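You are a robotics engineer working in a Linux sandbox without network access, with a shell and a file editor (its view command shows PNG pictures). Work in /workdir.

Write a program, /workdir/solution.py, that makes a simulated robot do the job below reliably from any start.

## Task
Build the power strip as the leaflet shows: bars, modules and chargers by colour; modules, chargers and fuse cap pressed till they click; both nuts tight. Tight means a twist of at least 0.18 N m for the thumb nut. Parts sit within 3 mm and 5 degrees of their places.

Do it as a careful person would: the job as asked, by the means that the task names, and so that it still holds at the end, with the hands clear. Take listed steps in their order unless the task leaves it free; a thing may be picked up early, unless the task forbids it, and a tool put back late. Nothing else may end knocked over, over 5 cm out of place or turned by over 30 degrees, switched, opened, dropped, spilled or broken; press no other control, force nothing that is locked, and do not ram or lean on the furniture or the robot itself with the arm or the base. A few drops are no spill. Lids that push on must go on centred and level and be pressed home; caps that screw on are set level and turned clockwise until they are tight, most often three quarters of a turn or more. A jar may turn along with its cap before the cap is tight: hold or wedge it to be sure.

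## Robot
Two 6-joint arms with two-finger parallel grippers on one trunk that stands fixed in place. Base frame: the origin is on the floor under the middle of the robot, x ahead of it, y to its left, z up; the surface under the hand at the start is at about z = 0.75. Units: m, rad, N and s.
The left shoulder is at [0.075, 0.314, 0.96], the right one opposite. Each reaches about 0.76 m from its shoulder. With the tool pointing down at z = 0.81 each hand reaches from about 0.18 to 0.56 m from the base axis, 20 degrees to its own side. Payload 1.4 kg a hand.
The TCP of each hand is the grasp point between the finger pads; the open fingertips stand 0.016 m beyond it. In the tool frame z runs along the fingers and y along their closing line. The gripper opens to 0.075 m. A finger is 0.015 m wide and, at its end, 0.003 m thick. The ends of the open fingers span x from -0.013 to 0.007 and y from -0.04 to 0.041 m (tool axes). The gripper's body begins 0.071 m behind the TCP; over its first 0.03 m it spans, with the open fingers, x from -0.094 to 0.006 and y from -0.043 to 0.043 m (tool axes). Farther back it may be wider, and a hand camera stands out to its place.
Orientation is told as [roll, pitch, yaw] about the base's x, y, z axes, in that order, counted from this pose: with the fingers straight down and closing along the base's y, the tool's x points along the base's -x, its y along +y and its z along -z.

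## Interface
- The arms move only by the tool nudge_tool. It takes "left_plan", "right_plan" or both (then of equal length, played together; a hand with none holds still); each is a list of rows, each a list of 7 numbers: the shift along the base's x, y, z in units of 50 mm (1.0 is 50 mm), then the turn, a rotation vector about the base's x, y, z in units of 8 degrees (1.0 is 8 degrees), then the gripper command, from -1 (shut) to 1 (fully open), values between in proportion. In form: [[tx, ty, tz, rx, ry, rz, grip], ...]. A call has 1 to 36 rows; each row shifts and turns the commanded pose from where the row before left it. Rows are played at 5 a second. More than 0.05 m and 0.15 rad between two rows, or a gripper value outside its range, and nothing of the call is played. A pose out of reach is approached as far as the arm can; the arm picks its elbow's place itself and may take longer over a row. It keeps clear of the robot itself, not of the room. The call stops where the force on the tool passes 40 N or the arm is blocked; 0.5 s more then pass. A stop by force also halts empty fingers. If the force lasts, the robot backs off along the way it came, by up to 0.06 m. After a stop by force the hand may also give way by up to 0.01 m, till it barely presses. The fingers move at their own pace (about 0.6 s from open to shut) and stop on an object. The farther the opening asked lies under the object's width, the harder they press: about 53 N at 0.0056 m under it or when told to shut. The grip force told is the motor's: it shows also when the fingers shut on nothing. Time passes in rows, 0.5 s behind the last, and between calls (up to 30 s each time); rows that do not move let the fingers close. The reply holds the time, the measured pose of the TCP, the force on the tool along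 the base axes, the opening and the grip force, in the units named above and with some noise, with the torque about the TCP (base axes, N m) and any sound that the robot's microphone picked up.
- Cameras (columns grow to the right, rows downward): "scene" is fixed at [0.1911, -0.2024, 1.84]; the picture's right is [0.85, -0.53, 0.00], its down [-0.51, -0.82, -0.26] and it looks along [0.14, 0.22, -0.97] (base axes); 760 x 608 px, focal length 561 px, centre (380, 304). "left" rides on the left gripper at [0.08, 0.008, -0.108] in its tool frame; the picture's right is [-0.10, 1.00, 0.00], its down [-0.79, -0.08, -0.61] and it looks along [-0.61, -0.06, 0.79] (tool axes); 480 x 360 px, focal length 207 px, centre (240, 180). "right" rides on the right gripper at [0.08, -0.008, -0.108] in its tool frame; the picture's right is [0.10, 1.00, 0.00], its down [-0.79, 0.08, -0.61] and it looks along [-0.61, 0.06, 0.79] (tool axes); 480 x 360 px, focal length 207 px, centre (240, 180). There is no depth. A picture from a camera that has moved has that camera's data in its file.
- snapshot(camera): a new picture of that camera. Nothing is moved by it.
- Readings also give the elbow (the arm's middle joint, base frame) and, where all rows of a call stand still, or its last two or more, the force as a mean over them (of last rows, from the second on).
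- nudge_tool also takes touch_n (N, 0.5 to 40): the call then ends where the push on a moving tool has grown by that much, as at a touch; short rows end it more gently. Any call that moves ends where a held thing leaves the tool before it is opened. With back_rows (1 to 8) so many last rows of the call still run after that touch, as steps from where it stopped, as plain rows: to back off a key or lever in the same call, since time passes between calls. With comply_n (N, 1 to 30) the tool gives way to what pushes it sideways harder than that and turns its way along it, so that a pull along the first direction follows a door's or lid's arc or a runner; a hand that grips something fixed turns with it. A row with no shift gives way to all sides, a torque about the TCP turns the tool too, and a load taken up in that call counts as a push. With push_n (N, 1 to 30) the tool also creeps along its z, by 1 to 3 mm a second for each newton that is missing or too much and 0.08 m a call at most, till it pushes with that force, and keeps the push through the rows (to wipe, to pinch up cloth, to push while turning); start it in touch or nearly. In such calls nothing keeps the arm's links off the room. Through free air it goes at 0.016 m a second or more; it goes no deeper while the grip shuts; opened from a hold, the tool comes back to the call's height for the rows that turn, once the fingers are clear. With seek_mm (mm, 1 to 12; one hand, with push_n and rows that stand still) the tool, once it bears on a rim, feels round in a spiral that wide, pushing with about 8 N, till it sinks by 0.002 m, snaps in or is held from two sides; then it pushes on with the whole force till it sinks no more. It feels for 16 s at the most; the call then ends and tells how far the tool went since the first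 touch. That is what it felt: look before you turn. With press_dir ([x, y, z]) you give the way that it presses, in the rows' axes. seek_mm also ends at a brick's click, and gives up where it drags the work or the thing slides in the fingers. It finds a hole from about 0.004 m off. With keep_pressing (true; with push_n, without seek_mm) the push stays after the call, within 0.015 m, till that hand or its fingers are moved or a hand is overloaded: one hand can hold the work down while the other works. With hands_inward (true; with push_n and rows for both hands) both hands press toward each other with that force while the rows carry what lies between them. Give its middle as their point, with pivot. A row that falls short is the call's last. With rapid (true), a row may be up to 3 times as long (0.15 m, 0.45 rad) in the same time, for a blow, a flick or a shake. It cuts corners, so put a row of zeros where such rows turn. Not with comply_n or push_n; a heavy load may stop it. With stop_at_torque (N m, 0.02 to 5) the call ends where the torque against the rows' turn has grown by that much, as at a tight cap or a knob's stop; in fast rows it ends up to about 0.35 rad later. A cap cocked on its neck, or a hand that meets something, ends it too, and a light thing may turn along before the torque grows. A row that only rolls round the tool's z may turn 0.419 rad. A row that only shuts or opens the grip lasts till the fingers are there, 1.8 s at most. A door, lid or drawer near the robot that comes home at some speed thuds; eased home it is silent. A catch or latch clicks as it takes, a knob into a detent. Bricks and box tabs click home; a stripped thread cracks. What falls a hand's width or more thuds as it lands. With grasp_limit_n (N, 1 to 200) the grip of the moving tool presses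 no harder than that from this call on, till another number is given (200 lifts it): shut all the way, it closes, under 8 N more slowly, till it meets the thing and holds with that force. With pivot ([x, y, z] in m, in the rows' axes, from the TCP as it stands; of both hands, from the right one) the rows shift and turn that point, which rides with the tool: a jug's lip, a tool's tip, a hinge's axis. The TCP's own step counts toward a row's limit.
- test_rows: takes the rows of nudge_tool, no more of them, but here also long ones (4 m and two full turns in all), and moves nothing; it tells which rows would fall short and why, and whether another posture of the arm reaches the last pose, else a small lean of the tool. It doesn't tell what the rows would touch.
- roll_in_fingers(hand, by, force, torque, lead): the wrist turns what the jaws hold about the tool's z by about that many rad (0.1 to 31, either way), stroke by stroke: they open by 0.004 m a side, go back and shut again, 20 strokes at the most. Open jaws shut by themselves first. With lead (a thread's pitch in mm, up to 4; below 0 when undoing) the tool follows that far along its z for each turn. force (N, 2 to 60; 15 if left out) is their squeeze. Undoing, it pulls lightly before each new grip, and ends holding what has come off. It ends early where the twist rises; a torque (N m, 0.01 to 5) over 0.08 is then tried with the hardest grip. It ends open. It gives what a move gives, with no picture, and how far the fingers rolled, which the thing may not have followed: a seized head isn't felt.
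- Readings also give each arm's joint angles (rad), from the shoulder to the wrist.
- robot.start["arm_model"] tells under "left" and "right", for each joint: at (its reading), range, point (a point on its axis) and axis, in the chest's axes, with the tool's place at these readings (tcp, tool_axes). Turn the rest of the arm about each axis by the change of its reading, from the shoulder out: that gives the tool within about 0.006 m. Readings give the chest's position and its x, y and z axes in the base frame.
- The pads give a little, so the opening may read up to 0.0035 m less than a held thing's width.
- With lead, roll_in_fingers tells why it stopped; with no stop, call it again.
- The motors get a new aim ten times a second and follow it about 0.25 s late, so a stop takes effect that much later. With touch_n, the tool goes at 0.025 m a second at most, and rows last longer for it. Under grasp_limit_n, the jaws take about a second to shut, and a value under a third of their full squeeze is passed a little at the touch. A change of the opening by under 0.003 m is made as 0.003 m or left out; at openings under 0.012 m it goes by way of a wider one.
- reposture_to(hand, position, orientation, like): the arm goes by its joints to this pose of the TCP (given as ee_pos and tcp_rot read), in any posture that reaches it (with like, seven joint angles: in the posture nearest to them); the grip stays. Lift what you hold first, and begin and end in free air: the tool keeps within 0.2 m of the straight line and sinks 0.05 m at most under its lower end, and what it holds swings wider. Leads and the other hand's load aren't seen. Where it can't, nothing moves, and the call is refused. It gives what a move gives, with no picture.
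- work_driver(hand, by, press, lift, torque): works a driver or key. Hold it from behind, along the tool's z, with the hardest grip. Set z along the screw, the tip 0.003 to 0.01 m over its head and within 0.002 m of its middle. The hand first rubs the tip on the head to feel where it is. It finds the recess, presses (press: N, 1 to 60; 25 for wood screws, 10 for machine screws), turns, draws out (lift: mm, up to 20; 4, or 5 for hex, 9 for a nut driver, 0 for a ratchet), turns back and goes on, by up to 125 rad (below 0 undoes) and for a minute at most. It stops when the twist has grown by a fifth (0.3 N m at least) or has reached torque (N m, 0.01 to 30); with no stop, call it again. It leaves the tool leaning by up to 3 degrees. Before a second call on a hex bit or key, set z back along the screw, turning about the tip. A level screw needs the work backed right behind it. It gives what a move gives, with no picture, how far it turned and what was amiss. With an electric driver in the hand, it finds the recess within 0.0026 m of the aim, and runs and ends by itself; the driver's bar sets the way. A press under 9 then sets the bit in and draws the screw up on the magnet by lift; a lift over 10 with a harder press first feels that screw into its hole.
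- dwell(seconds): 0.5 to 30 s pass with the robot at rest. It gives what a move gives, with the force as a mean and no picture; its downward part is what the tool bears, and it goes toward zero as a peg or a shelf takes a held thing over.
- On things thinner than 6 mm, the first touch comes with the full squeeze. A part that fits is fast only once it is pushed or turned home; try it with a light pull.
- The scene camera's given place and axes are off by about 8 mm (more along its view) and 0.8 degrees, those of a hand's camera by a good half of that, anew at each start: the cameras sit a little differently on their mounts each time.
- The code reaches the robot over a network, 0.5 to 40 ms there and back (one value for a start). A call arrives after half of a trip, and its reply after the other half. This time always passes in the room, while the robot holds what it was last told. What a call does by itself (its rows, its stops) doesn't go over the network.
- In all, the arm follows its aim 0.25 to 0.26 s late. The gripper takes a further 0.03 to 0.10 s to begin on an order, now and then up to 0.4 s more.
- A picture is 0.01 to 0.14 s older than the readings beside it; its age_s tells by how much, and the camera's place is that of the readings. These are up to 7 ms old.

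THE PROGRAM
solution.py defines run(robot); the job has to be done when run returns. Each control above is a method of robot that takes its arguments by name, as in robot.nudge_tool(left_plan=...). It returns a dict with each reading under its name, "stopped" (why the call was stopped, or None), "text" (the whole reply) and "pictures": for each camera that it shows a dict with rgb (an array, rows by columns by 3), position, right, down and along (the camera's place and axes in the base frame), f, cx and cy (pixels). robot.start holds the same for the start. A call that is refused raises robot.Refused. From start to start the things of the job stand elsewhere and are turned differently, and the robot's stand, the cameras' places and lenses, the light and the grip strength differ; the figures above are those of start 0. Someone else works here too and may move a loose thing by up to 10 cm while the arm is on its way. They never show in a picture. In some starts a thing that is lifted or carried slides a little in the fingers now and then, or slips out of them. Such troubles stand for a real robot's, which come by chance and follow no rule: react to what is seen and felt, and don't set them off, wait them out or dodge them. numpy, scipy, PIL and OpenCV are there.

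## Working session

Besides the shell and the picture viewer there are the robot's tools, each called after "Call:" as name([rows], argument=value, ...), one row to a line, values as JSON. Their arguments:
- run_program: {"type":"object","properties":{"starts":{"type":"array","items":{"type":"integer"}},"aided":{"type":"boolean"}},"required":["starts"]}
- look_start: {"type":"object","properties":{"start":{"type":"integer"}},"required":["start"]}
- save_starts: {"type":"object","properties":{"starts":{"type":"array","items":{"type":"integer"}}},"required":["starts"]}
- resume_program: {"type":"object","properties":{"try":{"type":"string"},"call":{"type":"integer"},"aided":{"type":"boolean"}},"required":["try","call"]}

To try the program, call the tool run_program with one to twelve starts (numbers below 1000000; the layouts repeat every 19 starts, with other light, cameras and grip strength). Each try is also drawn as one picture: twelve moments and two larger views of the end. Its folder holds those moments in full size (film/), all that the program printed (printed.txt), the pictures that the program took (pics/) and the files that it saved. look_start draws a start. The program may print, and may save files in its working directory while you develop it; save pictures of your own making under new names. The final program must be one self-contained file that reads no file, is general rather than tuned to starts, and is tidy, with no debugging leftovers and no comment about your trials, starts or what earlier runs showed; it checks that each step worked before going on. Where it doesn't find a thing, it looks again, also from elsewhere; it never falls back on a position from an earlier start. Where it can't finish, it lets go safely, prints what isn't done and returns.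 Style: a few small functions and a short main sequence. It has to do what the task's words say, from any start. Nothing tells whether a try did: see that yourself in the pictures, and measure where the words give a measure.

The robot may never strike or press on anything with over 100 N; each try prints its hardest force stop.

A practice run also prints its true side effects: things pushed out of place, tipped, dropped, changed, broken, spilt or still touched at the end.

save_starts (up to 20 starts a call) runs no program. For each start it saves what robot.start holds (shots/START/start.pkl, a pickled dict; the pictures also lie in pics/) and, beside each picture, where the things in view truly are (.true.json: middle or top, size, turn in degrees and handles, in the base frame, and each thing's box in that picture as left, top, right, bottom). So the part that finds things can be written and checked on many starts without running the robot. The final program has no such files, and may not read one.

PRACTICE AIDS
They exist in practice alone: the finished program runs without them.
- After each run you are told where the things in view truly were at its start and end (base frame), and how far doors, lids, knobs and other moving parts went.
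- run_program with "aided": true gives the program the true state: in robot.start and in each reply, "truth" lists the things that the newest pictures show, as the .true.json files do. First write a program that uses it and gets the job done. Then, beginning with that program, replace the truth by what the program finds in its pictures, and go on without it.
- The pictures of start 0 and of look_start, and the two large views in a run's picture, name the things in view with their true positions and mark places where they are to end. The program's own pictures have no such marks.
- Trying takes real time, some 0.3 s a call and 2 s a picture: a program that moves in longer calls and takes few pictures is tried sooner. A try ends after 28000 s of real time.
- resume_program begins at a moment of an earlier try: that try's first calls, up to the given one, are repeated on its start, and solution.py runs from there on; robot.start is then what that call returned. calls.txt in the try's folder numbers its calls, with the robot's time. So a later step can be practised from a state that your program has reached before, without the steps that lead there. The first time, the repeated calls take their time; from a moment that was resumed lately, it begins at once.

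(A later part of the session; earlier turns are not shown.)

```bash
cd /workdir && ls && wc -l src/*.py
```

```text
ba.pkl
ba.py
build.py
dims.json
ed.py
exp
fing.pkl
fing.py
ins.py
lay.py
lg
lib.py
models.py
mv.py
pics
pl.py
res.pkl
rp.py
runs
sh.py
shots
sm
solution.py
sr.py
src
st
start0
t1.py
t10.py
t11.py
t12.py
t13.py
t14.py
t15.py
t16.py
t17.py
t18.py
t19.py
t2.py
t20.py
t21.py
t22.py
t23.py
t24.py
t25.py
t26.py
t27.py
t28.py
t3.py
t30.py
t31.py
t32.py
t33.py
t34.py
t35.py
t36.py
t37.py
t38.py
t39.py
t4.py
t40.py
t41.py
t5.py
t6.py
t7.py
t8.py
t9.py
tr.py
v
  102 src/a_geo.py
   66 src/b_shape.py
   97 src/c_parts.py
  183 src/d_view.py
   54 src/dbg.py
  147 src/e_arm.py
  157 src/f_world.py
   94 src/g_motion.py
  200 src/h_find.py
  163 src/i_plan.py
   99 src/j_survey.py
  408 src/k_skills.py
   50 src/y_job.py
   11 src/z_final.py
   15 src/z_main.py
 1846 total
```

```bash
cd /workdir && cat src/i_plan.py
```

```text
# ---------------------------------------------------------------- planning

def box_points(low, high, spacing):
    points = np.stack(np.meshgrid(*[np.linspace(a, b, int((b - a) / spacing) + 2) for a, b in zip(low, high)]), -1)
    return points[((points == low) | (points == high)).any(-1)] * MM


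def finger_points():
    rows = [[z] + [np.interp(z, FINGER_LEVELS[:, 0], column) for column in FINGER_LEVELS.T[1:]] for z in np.arange(16, -66, -4.5)]
    return np.array([(x, side * y, z) for z, far, close, *faces in rows for y in faces for side in ENDS
                     for x in np.linspace(far, close, int((close - far) / 6) + 2)]) * MM


CHEST = prism(oblong(330, 930), 820, 885, "black")[0] * MM
FINGER_POINTS = finger_points()
BULK_POINTS = np.vstack([box_points((-94, -52, -101), (6, 52, -69), 13), box_points((-80, -36, -210), (-8, 36, -101), 25),
                         apply(shifted(80, 0, -108) @ turned(Y, -37.6), box_points((-22, -31, -30), (7, 31, 2), 13))])


def fingers_at(opening):
    return FINGER_POINTS + np.sign(FINGER_POINTS) * Y * opening / 2


class Relief:
    """The heights of all known things over the table, in cells of a millimetre."""

    def __init__(self, world, without=()):
        heights = np.full((900, 1500), TABLE, np.float32)
        solids = [CHEST] + [apply(part.where(), solid) for part in world.parts if part not in without for solid in part.shape.solids]
        for solid in sorted(solids, key=lambda solid: solid[:, 2].max()):
            cv2.fillConvexPoly(heights, cv2.convexHull(self.cells(solid)[:, ::-1].copy()), solid[:, 2].max())
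        self.heights = {0: heights}

    def cells(self, points):
        return np.clip((points[..., :2] - GRID[0, 0]) / MM + 0.5, 0, [899, 1499]).astype(np.int32)

    def room(self, poses, points, margin):
        """How high the points stay, at each pose, over whatever lies within the margin (mm) of them."""
        if margin not in self.heights:
            self.heights[margin] = cv2.dilate(self.heights[0], cv2.getStructuringElement(cv2.MORPH_ELLIPSE, (2 * margin + 1,) * 2))
        if len(poses) > 500:
            return np.concatenate([self.room(half, points, margin) for half in np.array_split(poses, 2)])
        places = apply_each(poses, points)
        cells = self.cells(places)
        return (places[..., 2] - self.heights[margin][cells[..., 0], cells[..., 1]]).min(1)


# How each kind is gripped: the closing line as a turn of the part's y, the width, the middle of the pads and a cost.
HOLDS = {
    "bar": [(np.eye(4), 3, (0, 0, z), cost) for z, cost in ((3, 0), (5, 1), (7, 2.5))]
    + [(turned(X, -90), 18, (0, y, 0), y - 7) for y in (7.5, 8.5, 9.5)],
    "deck": [(np.eye(4), 56, (0, 0, z), cost) for z, cost in ((2, 0), (5, 1))]
    + [(turned(Z, 90), 5, (0, y, z), 2 * z - 22 + abs(y) / 20) for y in (-10, 0, 10) for z in (14, 15.5)],
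    "plate": [(np.eye(4), 58, (0, 0, z), cost) for z, cost in ((2, 0), (5, 1))] + [(turned(Z, 90), 8.7, (0, 0, 4), 3)],
    "module": [(turned(Z, yaw), 40, (0, 0, z), cost) for yaw in (0, 90) for z, cost in ((22, 0), (25, 1))],
    "block": [(turned(Z, yaw), width, (0, 0, z), cost) for yaw, width in ((0, 56), (90, 34)) for z, cost in ((13, 0), (16, 0.5))],
    "nut": [(turned(Z, 22.5 * k), (28.6, 26.4)[k % 2], (0, 0, z), cost + (3, 0)[k % 2]) for k in range(8) for z, cost in ((12, 0), (15, 0.5))],
    "fuse": [(turned(Z, yaw), 6.3, (0, 0, 29), 0) for yaw in range(0, 180, 20)] + [(np.eye(4), 6.3, (-x, 0, 31), x) for x in (6, 7, 8)],
    "cap": [(turned(Z, yaw), 20.3, (0, 0, z), cost) for yaw in range(0, 180, 15) for z, cost in ((16, 0), (21, 1))],
    "charger": [(turned(Z, yaw), width, (x, 0, z), abs(z - 28) / 8 + abs(x) / 4) for yaw, width in ((0, 33), (90, 22))
                for z in (10, 19, 28, 37) for x in ((0,) if yaw else (-8, -4, 0, 4, 8))]
    + [(turned(X, 90), 44, (x, 0, 22), 4) for x in (-13, 13)]}
PAD = shifted(0, 0, 8)
# How much wider than a part the fingers may open, each with the room (mm) that they then need.
GAPES = ((14 * MM, 4), (9 * MM, 2), (5 * MM, 1))


class Grasps:
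    """All ways to hold a part: the tool's pose in its frame, the width between the fingers, and a cost.

    A bar taken with the hand leaning sideways tips to lie flat between the pads, so it is then held otherwise than taken."""

    def __init__(self, part, alongs=None):
        alongs = alongs or {"bar": range(-80, 81, 40), "plate": (-50, 0, 50)}.get(part.kind, (0,))
        rolls = {"bar": range(-10, 11) if part.tipped() else range(-42, 43, 3), "deck": range(-9, 10, 3), "plate": (-6, 0, 6)}.get(part.kind, (0,))
        pitches = range(-42, 43, 6) if part.long else range(-175, 181, 5) if part.kind == "charger" or part.tipped() else range(-42, 61, 3)
        shorts = (0, 5) if part.kind in ("nut", "cap") else (0,)
        hands, rows = np.array([turned(Y, -pitch) @ DOWN @ inv(PAD) for pitch in pitches]), []
        for (line, width, middle, cost), along, flip, roll, short in product(HOLDS[part.kind], alongs, (0, 180), rolls, shorts):
            pads = shifted(along) @ shifted(*middle) @ line @ turned(Z, flip) @ shifted(-short)
            pinch = shifted(z=(1 - middle[2]) / 2 * (width == 3))
            taken = pads @ pinch @ turned(X, roll) @ inv(pinch) @ hands
            cost += abs(along) * (1 + cost) / 25 + 1.5 * short + abs(roll) * (3 if width == 18 else 0.5)
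            rows += zip(taken, pads @ hands if width == 3 else taken, repeat(width * MM), repeat(cost))
        self.taken, self.held, self.widths, self.costs = map(np.array, zip(*rows))


def raised(poses, height):
    poses = np.array(poses)
    poses[..., 2, 3] += height
    return poses


def reach_costs(arm, hands, lift=0.045):
    """The cost of working at each of these tool poses; infinite beyond the arm's reach."""
    q, above = arm.joints_for(hands), arm.joints_for(raised(hands, lift))
    room = np.minimum(joint_room(q), joint_room(above))
    lean, stretch = np.arccos(np.clip(-hands[..., 2, 2], -1, 1)), np.maximum(45 * DEG - q[..., 2], 0)
    cost = (lean / (30 * DEG)) ** 2 + 2 * np.maximum(1 - room / (20 * DEG), 0) ** 2 + 0.1 * q[..., 5] ** 2 + (stretch / (6 * DEG)) ** 2
    return np.where((room > 2 * DEG) & (lean < 62 * DEG) & (q[..., 0] * arm.side > -1.15) & (q[..., 1] > 0), cost, np.inf)


def crowd_costs(relief, hands, widths):
    """The cost of the open hand's nearness to other things; infinite where it would touch them."""
    costs = np.interp(relief.room(hands, BULK_POINTS, 7), [0, 5 * MM], [15, 0], np.inf)
    for width in np.unique(widths):
        chosen = np.flatnonzero((widths == width) & np.isfinite(costs))
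        costs[chosen] += np.select([relief.room(hands[chosen], fingers_at(width + gape), margin) > 0.7 * MM for gape, margin in GAPES],
                                   [0, 0.5, 2], np.inf)
        places = apply_each(hands[chosen], np.vstack([fingers_at(width + 0.014)[::7], BULK_POINTS[::7]]))
        costs[chosen] += np.interp(np.maximum(CHEST.min(0) - places, places - CHEST.max(0)).max(2).min(1), [0, 0.008, 0.02], [25, 6, 0])
    return costs


def cheapest_way(world, part, grasps, goals, stops):
    """The cheapest chain of carries from where a part lies to a goal, by way of the stops.

    Gives its first carry: the arm, the grasp, and the number of the goal or stop at which it ends."""
    places, relief = np.array([part.where(), *goals, *stops]), Relief(world, [part])
    holds = [grasps.taken] + [grasps.held] * (len(places) - 1)
    needs = [(0.015, 1)] + [(0.045, 2)] * len(goals) + [(0.03, 1)] * len(stops)
    costs = np.array([[weight * reach_costs(arm, place @ hold, lift) + (np.inf if arm.held else grasps.costs / 2) for arm in world.arms]
                      for place, hold, (lift, weight) in zip(places, holds, needs)], np.float32)
    costs[0] += 5 * sum(size((places[0] @ grasps.taken - failed)[:, :3, :3]).max(1) < 0.25 for failed in part.failed)
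    checked = set()
    while True:
        reached, carries = np.r_[0, np.full(len(places) - 1, np.inf)], {0: []}
        for _ in range(3):
            taken = reached[:, None, None] + costs
            total = (taken.min(0) + costs).reshape(len(places), -1) + 3
            for end in np.flatnonzero(total.min(1) < reached):
                arm, grasp = divmod(total[end].argmin(), len(grasps.held))
                start = taken[:, arm, grasp].argmin()
                reached[end], carries[end] = total[end].min(), carries[start] + [(arm, grasp, end)]
        goal = 1 + reached[1:1 + len(goals)].argmin()
        if goal not in carries:
            raise Trouble("no hand can bring it to its place")
        fresh = {0, *[end for _, _, end in carries[goal]]} - checked
        if not fresh:
            arm, grasp, end = carries[goal][0]
            note("way", part.name, reached[goal], [(int(a), int(g), int(e)) for a, g, e in carries[goal]], len(goals), len(checked))  #D
            return world.arms[arm], (grasps.taken[grasp], grasps.held[grasp], grasps.widths[grasp]), end - 1
        for index in fresh:
            open_ = np.flatnonzero(np.isfinite(costs[index]).any(0))
            costs[index][:, open_] += crowd_costs(relief, places[index] @ holds[index][open_], grasps.widths[open_])
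        checked |= fresh


def route(world, arm, T):
    """Readings along the lowest way to a tool pose that passes clear over everything."""
    relief, goal = Relief(world, [arm.held]), arm.joints_for(T)
    load = [apply(arm.held.local, arm.held.shape.points[::5])] if arm.held else []
    points = np.vstack([fingers_at(max(arm.width, arm.opening))[::3], BULK_POINTS, *load])
    count = int(np.abs((goal - arm.q) * [2, 2, 2, 1.3, 1.3, 1]).max() / (0.08 if arm.held else 0.12)) + 1
    level = np.array([arm.where(q) for q in np.linspace(arm.q, goal, count + 1)])
    needed = np.maximum((0.035 if arm.held and arm.held.long else 0.018) - relief.room(level, points, 18), 0)
    lifts = np.minimum(np.maximum.accumulate(needed), np.maximum.accumulate(needed[::-1])[::-1])
    joints = arm.joints_for(raised(level, lifts))
    joints[:, 3:] = np.clip(joints, JOINT_LOW + 0.02, JOINT_HIGH - 0.02)[:, 3:]
    note("route", arm.name, count, lifts.max(), relief.room(np.array([arm.where(q) for q in joints]), points, 4).min())  #D
    return [*joints[int(lifts[0] < MM):count + int(lifts[-1] > MM)], goal]
```

```bash
cd /workdir && cat src/k_skills.py
```

```text
# ---------------------------------------------------------------- picking up and setting down

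def backed(hand, height):
    """A tool pose drawn up along the fingers' faces."""
    return moved(hand, unit(Z - hand[2, 1] * hand[:3, 1]) * height)


def park(rig, arm):
    if not arm.held and size(gap(arm.where(), lookout(arm, *PARKED))[:3]) > 0.04:
        rig.follow(arm, route(rig.world, arm, lookout(arm, *PARKED)))


def travel(rig, arm, T):
    park(rig, rig.other(arm))
    rig.follow(arm, route(rig.world, arm, T), rest=2)


def distance(part, point):
    inside = apply(inv(part.where()), point)
    return size(inside - np.clip(inside, part.shape.low, part.shape.high))


def slips(part, eye=None):
    """How a part may have moved since it was last seen: it slides down and swings between the fingers, or is nudged on the table.

    Left out is what this eye could not tell: a hand sees its own bar edge on, the other one sees small parts
    from too far, and a shaded bar shows no ends."""
    if not isinstance(part.parent, Arm):
        return [] if part.parent else [np.diag(doubt((4, 4, 0), (0, 0, 1.5 if part.long else 6)) ** 2)]
    slide = np.r_[part.parent.where()[2, :3] * [4 * MM, 0, 4 * MM], 0, 0, 0]
    swing = carried(PAD, part.local)[:, 4] * 6 * DEG
    if eye and (part.kind == "bar" if eye is part.parent else not part.long):
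        return []
    if part.shape is SHADED_BAR:
        return [np.diag(doubt(0.2, 0.2) ** 2) + np.outer(swing, swing) / 4]
    return [np.diag(doubt((2 if part.long else 0.8, 0.3, 1.5), 0.5) ** 2) + np.outer(slide, slide) + np.outer(swing, swing)]


def look(rig, arm, *wanted):
    """Measures the wanted things and those near a hand in a new picture. Gives those that are where they should be."""
    view, world = rig.view(arm), rig.world
    near = [p for p in world.parts if p.kind != "leaflet" and (p in wanted or distance(p, arm.where()[:3, 3]) < 0.08)]
    seen = [p for p in sorted(near, key=lambda p: p is not arm.held) if (world.see(arm, view, p, slips(p, arm)) or 0) >= p.proof]
    return seen + [part.parent for part in seen]


def sunk(world, part):
    """A part's pose, lowered onto whatever lies under it."""
    return raised(part.where(), -max(Relief(world, [part]).room(part.where()[None], part.shape.points, 0)[0], 0))


def find_again(rig, part):
    """Looks for a part around where it was last, then from ever more places."""
    last, views = sunk(rig.world, part), []
    posts = [(arm, lookout(arm, *place)) for arm in rig.arms for place in other_lookouts()]
    posts.sort(key=lambda post: size(post[1][:3, 3] - last[:3, 3]))
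    part.shape, part.inspected = SHAPES[part.name], False
    for group, reach in ((posts[:4], 0.14), (posts[4:8], 0.3), (posts[8:], 2.0)):
        for arm, T in sorted(group, key=lambda post: post[0].side):
            travel(rig, arm, T)
            views.append(rig.view(arm))
        if identify(rig, views, part, size(GRID - last[:2, 3]) < reach):
            return
    with rig.world.looking_back():
        if not settle_on(rig.world, views, part, [(last, doubt(mm, mm)) for mm in (2, 5, 10)], part.proof):
            raise Trouble("it was not found")


def inspect(rig, arm, part):
    """Makes sure, from near by, that a part does not lie in a way that only looks alike."""
    part.inspected, before = True, part.where()
    guesses = [(T, lying_doubt(part, 4, 4)) for T in lookalikes(part, before)]
    if len(guesses) > 1 and not part.long:
        views, known = [rig.view(arm)], rig.world.saved()
        if not settle_on(rig.world, views, part, guesses) or size(gap(part.where(), before)[3:]) < 1:
            return rig.world.restore(known)
        raise Trouble("it lies another way round")


def gape(world, part, hand, width):
    """How far the fingers can open around a part."""
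    relief = Relief(world, [part])
    fitting = [extra for extra, margin in GAPES if relief.room(hand[None], fingers_at(width + extra), margin)[0] > 0]
    return min(width + max(fitting, default=GAPES[-1][0] + MM), OPEN)


def let_go(rig, arm, part):
    arm.held = None
    rig.grip(arm, gape(rig.world, part, arm.where(), arm.width + MM))
    rig.line(arm, backed(arm.where(), 0.045))


def approach(rig, arm, part, grasp, width):
    """Brings the open fingers around a part, looking at it on the way."""
    tips = apply(part.where() @ grasp, fingers_at(width + 0.025))[:, 2].min()
    clear = apply(part.where(), part.shape.corners)[:, 2].max() - tips + 6 * MM
    arm.opening = min(width + 0.025, OPEN)
    travel(rig, arm, backed(part.where() @ grasp, clear + 0.02))
    if not part.inspected:
        inspect(rig, arm, part)
    for _ in range(2):
        if part not in look(rig, arm, part):
            rig.world.forget(part)
            raise Trouble("it is not where it was")
        arm.opening = gape(rig.world, part, part.where() @ grasp, width)
        rig.reach(arm, backed(part.where() @ grasp, clear), 1.5 * MM)
    rig.reach(arm, part.where() @ grasp, 1.2 * MM)
    if clear < 11 * MM:
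        rig.line(arm, part.where() @ grasp, press=5, learn=0)
        rig.grip(arm, width + 2 * MM)
        rig.follow(arm, [arm.q], press=6, learn=0)


def holds(arm):
    return arm.held and arm.width > max(arm.held_width - 5 * MM, 0.8 * MM)


def lift(rig, arm):
    """Draws the held part up, ever harder if it sticks, and then out from under the robot's chest."""
    top = raised(arm.where(), 0.03)
    for pull in (0, 3, 6, 10, 15, 21):
        rig.line(arm, top, 0.006, press=-pull, learn=0)
        if arm.where()[2, 3] > top[2, 3] - 0.014:
            break
    else:
        raise Trouble("it is stuck")
    under = CHEST[:, 0].max() + 0.025 - apply(arm.held.where(), arm.held.shape.corners)[:, 0].min()
    if under > 0 or pull:
        rig.line(arm, moved(arm.where(), X * max(under, 0)))


def pick(rig, arm, part, taken, held, width):
    world, giver, tips = rig.world, part.parent, not np.allclose(taken, held)
    part.taken = part.where() @ taken
    approach(rig, arm, part, taken, width)
    look(rig, arm); told(part)  #D
    part.home = part.home if giver in rig.arms else part.where()
    for squeeze in (6,) if tips else (15,) if width == 18 * MM else (15, 200) if part.long else (200,):
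        rig.grip(arm, 0, squeeze)
    if not max(width - 4 * MM, MM) < arm.width < width + 4 * MM:
        raise Trouble("the fingers did not close on it")
    world.attach(part, arm, doubt((0.5, 4, 0.5), (40 if tips else 3, 1, 5)))
    world.expect(part, inv(held), doubt((50, 0.5, 50), (1, 50, 1)))
    arm.held, arm.held_width = part, width
    if giver in rig.arms:
        let_go(rig, giver, part)
    else:
        lift(rig, arm)
    if tips:
        rig.grip(arm, 0)
    if part not in look(rig, arm, part) and not (part.long and holds(arm)):
        raise Trouble("it is not held as it should be")
    told(part); note("in hand", gap(part.local, inv(held)), arm.width)  #D


def free_stops(rig, part):
    """Poses at which a part can be left for a while: where it lies or other parts lay; for the plate, farther out on its stand."""
    fallen = part.parent is None and part.tipped()
    if part.kind == "plate" and part.parent is None and part.where()[0, 3] < CHEST[:, 0].max() + 0.07:
        return [moved(part.where(), X * 0.032)]
    if part.long or part.kind == "fuse" and not fallen:
        return []
    rest = lying(part.shape, pose(axes=part.where()[:3, :3])) if fallen else usual_rests(part)[-1]
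    spots = rig.spots + [part.where()[:2, 3]] * (part.parent is None)
    stops = np.array([pose([*spot, 0]) @ turned(Z, yaw) @ rest for spot in spots for yaw in range(0, 360, 15)])
    return list(stops[Relief(rig.world, [part]).room(stops, part.shape.points[::3], 4) > -MM])


def set_down(rig, arm, T):
    part = arm.held
    travel(rig, arm, raised(T, 0.02) @ inv(part.local))
    look(rig, arm)
    rig.reach(arm, raised(T, 5 * MM) @ inv(part.local), 1.5 * MM)
    rig.line(arm, T @ inv(part.local), 0.004, press=1.5, learn=0)
    part.shape = SHAPES[part.name]
    rig.world.put(part, None, T, lying_doubt(part, 3, 4))
    let_go(rig, arm, part)


def offer(rig, part):
    """Lifts a bar that lies flat by its edges and holds it up tilted, so that the other hand can take it by its faces."""
    T = part.where()
    side = 1 if T[1, 3] > 0 else -1
    lying_ahead = turned(Z, 90 * np.sign(T[1, 0]) - heading(T[:3, 0])) @ pose(axes=T[:3, :3])
    meeting = pose([0.35, -0.06 * side, 0.87]) @ turned(Z, -50 * side) @ turned(Y, -45) @ lying_ahead
    arm, grasp, _ = cheapest_way(rig.world, part, Grasps(part, [45 * side * np.sign(T[1, 0])]), [meeting], [])
    pick(rig, arm, part, *grasp)
    travel(rig, arm, meeting @ inv(part.local))
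    return Grasps(part, [-10 * side * np.sign(T[1, 0])])


def put_away(rig, arm):
    """Sets the held part down where it came from or on a free spot, or else right where it is."""
    part = arm.held
    stops = np.array([part.home, *free_stops(rig, part)])
    hands = stops @ inv(part.local)
    costs = reach_costs(arm, hands, 0.02) + crowd_costs(Relief(rig.world, [part]), hands, np.full(len(hands), arm.width))
    set_down(rig, arm, stops[costs.argmin()] if np.isfinite(costs.min()) else sunk(rig.world, part))


def free_hands(rig, for_good=False):
    """Empties the hands after trouble. On its way to its seat, a part that cannot be left on the table is kept for another try."""
    for arm in rig.arms:
        part = arm.held
        if holds(arm):
            part.shape = SHAPES[part.name]
            rig.world.attach(part, arm, slips(part)[0])
            look(rig, arm, part)
            if for_good or part.seat is None or free_stops(rig, part):
                put_away(rig, arm)
        elif part or arm.opening == 0:
            if part:
                rig.world.attach(part, None, doubt(1, 1))
                rig.world.forget(part)
            let_go(rig, arm, part)


# ---------------------------------------------------------------- putting in place

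# For each kind: its height in place, how far above that it meets a rim, and is past it (mm), and the pushes that seat it (N).
CLICK = [14, 22, 29, 34, 34]
TIGHT = 0.36
FITS = {"bar": (17, 20, 4, [5]), "deck": (28, 41, 31, [4]), "module": (33.1, 4, 2, CLICK), "block": (33, 36, 28, [4]),
        "plate": (53, 16, 3, [6]), "nut": (61.4, 7.6, 2.5, [2]), "fuse": (49, 16, 14.5, [14, 22, 30, 30]), "cap": (61, 12, 2.8, CLICK),
        "charger": (61.4, 16, 12.5, CLICK)}


def seats(part, end=0):
    """The poses on the chassis at which a part is in its place."""
    colour = "black" if part.kind in ("fuse", "cap") else part.name.split()[0]
    x, y = (0, BARS[colour]) if part.kind == "bar" else (BAYS.get(colour, end * STUD), 0)
    yaws = range(0, 360, {"deck": 360, "nut": 15, "fuse": 15, "cap": 15}.get(part.kind, 180))
    rolls = (0, 180) if part.kind == "bar" else (0,)
    return [shifted(x, y, FITS[part.kind][0]) @ turned(Z, yaw) @ turned(X, roll) for yaw in yaws for roll in rolls]


def offset(rig, part, seat):
    return gap(inv(rig.chassis.where()) @ part.where(), seat)


def holding_at(rig, part, seat, step):
    """The tool pose that holds a part this step away from its seat."""
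    return rig.chassis.where() @ moved(seat, np.array(step)) @ inv(part.local)


def post_watcher(rig, arm, part, seat):
    """Brings the free hand's camera to where it sees a part go into its seat from the side."""
    place, worker = (rig.chassis.where() @ seat)[:3, 3], apply(holding_at(rig, part, seat, Z * 0), BULK_POINTS)
    y = arm.side * max(place[1] * arm.side + (0.22 if part.long else 0.17), (worker[:, 1] * arm.side).max() + 0.125, -0.02)
    arm.opening = 0.02
    posts = np.array([hand_pose([place[0] + 0.03 - pitch * 2 * MM, y, 0.89], -10 * arm.side, pitch) for pitch in (5, 15, 25, 35)])
    travel(rig, arm, posts[reach_costs(arm, posts).argmin()])
    return arm


def watch_strip(rig, eyes, part):
    """Measures a part over the strip, and makes sure that the strip is where it was, or finds where it has been moved."""
    before = rig.world.saved()
    for spread in (0, 10, 30, 60):
        rig.world.loosen(rig.chassis, doubt((spread, spread, 0), (0, 0, spread / 10)))
        if all(rig.chassis in look(rig, eye, part, rig.chassis) for eye in eyes[::-1]):
            return
        rig.world.restore(before)
    if not any(rig.chassis in look(rig, eye, rig.chassis) for eye in eyes):
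        raise Trouble("the chassis is not where it was")


def height_over(rig, part, seat):
    """How far a part's higher end is over its seat."""
    step = offset(rig, part, seat)
    return step[2] + abs(step[4]) * 0.135 * part.long


def press_home(rig, arm, eyes, seat, pushes):
    """Pushes the held part down ever harder. Tells whether it snapped in or, if it is not meant to, got all the way down."""
    rig.line(arm, holding_at(rig, arm.held, seat, Z * 0), 0.005, press=1, learn=0)
    note("  off", offset(rig, arm.held, seat))  #D
    for push in pushes:
        if rig.follow(arm, [arm.q], rest=3, press=push, learn=0) or "snap" in rig.heard:
            break
    for ease in (3, 0.5)[push < 10:]:
        rig.follow(arm, [arm.q], press=ease, learn=0)
    rig.world.loosen(rig.chassis, doubt((1, 1, 0), (0, 0, 0.3)))
    for eye in eyes * (pushes is not CLICK):
        look(rig, eye, arm.held, rig.chassis)
    note("PRESSED", "snap" in rig.heard, push, offset(rig, arm.held, seat))  #D
    return "snap" in rig.heard if pushes is CLICK else height_over(rig, arm.held, seat) < 4 * MM


def shake(rig, arm, start):
    """Rubs a part that is caught on the studs to and fro, in ever new directions, while it presses lightly."""
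    angles = start + np.arange(7) * 154 * DEG
    rig.follow(arm, [arm.q + arm.strain(4 * np.r_[np.cos(a), np.sin(a), 0, 0, 0, 0]) for a in angles] + [arm.q], press=2, learn=0)
    rig.world.loosen(rig.chassis, doubt((1, 1, 0), (0, 0, 0.3)))


def search_step(rig, part, misses):
    """Where to try after so many misses: along a spiral that is as wide as the part's place is uncertain."""
    slopes = rig.world.relative(part, rig.chassis)[1][:2]
    stride = np.linalg.cholesky(slopes @ rig.world.cov @ slopes.T / 6 + np.eye(2) * (0.35 * MM) ** 2)
    return stride @ [np.cos(2.4 * misses), np.sin(2.4 * misses)] * np.sqrt(max(misses - 1, 0))


def work_in(rig, arm, eyes, seat):
    """Lowers the held part into its seat; where it lands on a rim, it is lifted and tried at a new spot."""
    part, misses, stalls, presses = arm.held, 0, 0, 0
    _, rim, depth, pushes = FITS[part.kind]
    hosts = [p for p in rig.kit if p.kind == "module" and p.fitted and abs(p.seat[0, 3] - seat[0, 3]) < part.shape.high[0]]
    seat = moved(seat, sum([offset(rig, host, host.seat)[:3] / len(hosts) for host in hosts], Z * 0) * [1, 1, 0])
    while misses < 14 and presses < 5:
        for eye in eyes:
            look(rig, eye, part, rig.chassis, *hosts)
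        height = height_over(rig, part, seat)
        inside = height < (depth + 0.2 * misses) * MM or "snap" in rig.heard
        if inside and press_home(rig, arm, eyes, seat, pushes):
            return
        blocked = bool(inside or stalls > 1 or stalls and arm.force[2] > 1.8)
        misses, presses = misses + blocked, presses + inside
        if blocked and part.kind == "bar" and height > 15 * MM:
            seat = moved(seat, X * 1.5 * MM * np.sign(offset(rig, part, seat)[4]))
        rise = 5 * MM if blocked else -max((4 + 3 * stalls) * MM, 0.6 * (height - rim * MM))
        aside = search_step(rig, part, misses)
        if blocked and part.kind == "plate" and height < 13 * MM and misses % 4:
            shake(rig, arm, misses)
        else:
            rig.follow(arm, arm.joints_for([holding_at(rig, part, seat, [*aside, height + rise * share]) for share in (0.5, 1)]),
                       learn=0.5 if height + rise > (rim + 2) * MM else np.array([0.4, 0.4, 0, 0, 0, 0.4]) * (not stalls))
        stalls = 0 if blocked or height_over(rig, part, seat) < height - MM else stalls + 1
        note("  off", round(height * 1e3, 1), offset(rig, part, seat), aside * 1e3, blocked, arm.force)  #D
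    raise Trouble("it does not go in")


def sits(rig, eyes, part, seat):
    """Tells whether a part that has been let go shows in its seat."""
    if part.kind == "fuse":
        rig.world.put(part, rig.chassis, seat, doubt(1, 2))
    seen = any([part in look(rig, eye, part) for eye in eyes])
    step = np.abs(offset(rig, part, seat))
    note("PLACED", part.name, seen, offset(rig, part, seat)); told(part); told(rig.chassis)  #D
    return seen and step[2] < 4 * MM and step[1] + step[5] * 0.135 * part.long < 3 * MM


def fit(rig, arm, part, seat):
    """Puts the held part into its seat, lets go, and checks that it has stayed there."""
    travel(rig, arm, holding_at(rig, part, seat, Z * (FITS[part.kind][1] + 25) * MM))
    eyes, rig.heard = [arm, post_watcher(rig, rig.other(arm), part, seat)], ""
    keep("over " + part.name, rig)  #D
    watch_strip(rig, eyes, part)
    if part.kind == "bar":
        part.shape, part.measured_in = SHADED_BAR, None
    work_in(rig, arm, eyes, seat)
    part.fitted = FITS[part.kind][3] is CLICK
    rig.world.attach(part, rig.chassis, doubt(1.5, 2))
    let_go(rig, arm, part)
    if not (sits(rig, eyes, part, seat) or part.fitted):
        raise Trouble("it does not sit in its place")
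    rig.world.expect(part, seat, doubt((1, 1, 1), (0.3, 0.3, 30)) if part.kind in ("nut", "fuse", "cap") else doubt((1, 0.8, 0.3), (0.3, 0.3, 1)))
    part.fitted = True


def twist_home(rig, arm):
    """Twists ever harder; tells whether what is held withstands the twist of a tight nut."""
    for twist in np.arange(0.5, 1.5, 0.1):
        rig.follow(arm, [arm.q], rest=2, press=2, twist=twist, learn=0)
        if arm.torque[2] > TIGHT:
            return True
    return False


def tighten(rig, nut):
    """Screws a nut down by quarter turns till it is tight."""
    stroke = np.array([turned(Z, -angle) for angle in np.arange(0, 106, 7.5)])
    grasps = np.array([shifted(z=8) @ turned(Z, yaw) @ turned(Y, -pitch) @ DOWN @ inv(PAD)
                       for yaw in np.arange(22.5, 360, 45) for pitch in range(-10, 41, 5)])
    costs = np.array([reach_costs(arm, nut.where() @ stroke[:, None] @ grasps, 0.01).clip(0, 99).mean(0) for arm in rig.arms])
    arm, grasp = rig.arms[costs.min(1).argmin()], grasps[costs.min(0).argmin()]
    approach(rig, arm, nut, grasp, 26.4 * MM)
    joints, opening = arm.joints_for(nut.where() @ stroke[:13] @ grasp), arm.opening
    rig.world.put(nut, rig.chassis, raised(nut.seat, -4 * MM), doubt((0.5, 0.5, 2), (0.3, 0.3, 15)))
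    for _ in range(50):
        rig.grip(arm, 0)
        nut.strokes += 1
        if rig.follow(arm, joints[1:], press=2, learn=0, stop_at_torque=0.15) and twist_home(rig, arm):
            rig.follow(arm, [arm.q], learn=0)
            note("TIGHT", _, arm.torque[2])  #D
            if nut.strokes < 12:
                raise Trouble("it jams on its thread")
            return let_go(rig, arm, nut)
        rig.grip(arm, opening)
        rig.follow(arm, joints[size(joints - arm.q).argmin()::-1], learn=0.3)
    nut.fitted = False
    raise Trouble("it does not get tight")


def fetch(rig, part, places):
    """Takes a part up so that it can be brought to one of its places, if need be by way of spots from where it can be taken better."""
    part.seat, part.fitted = None, False
    for _ in range(4):
        grasps = offer(rig, part) if part.kind == "bar" and part.tipped() else Grasps(part)
        stops = free_stops(rig, part)
        arm, grasp, index = cheapest_way(rig.world, part, grasps, [rig.chassis.where() @ seat for seat in places], stops)
        pick(rig, arm, part, *grasp)
        if index < len(places):
            return places[index]
        set_down(rig, arm, stops[index - len(places)])
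    raise Trouble("it cannot be taken the right way round")
```

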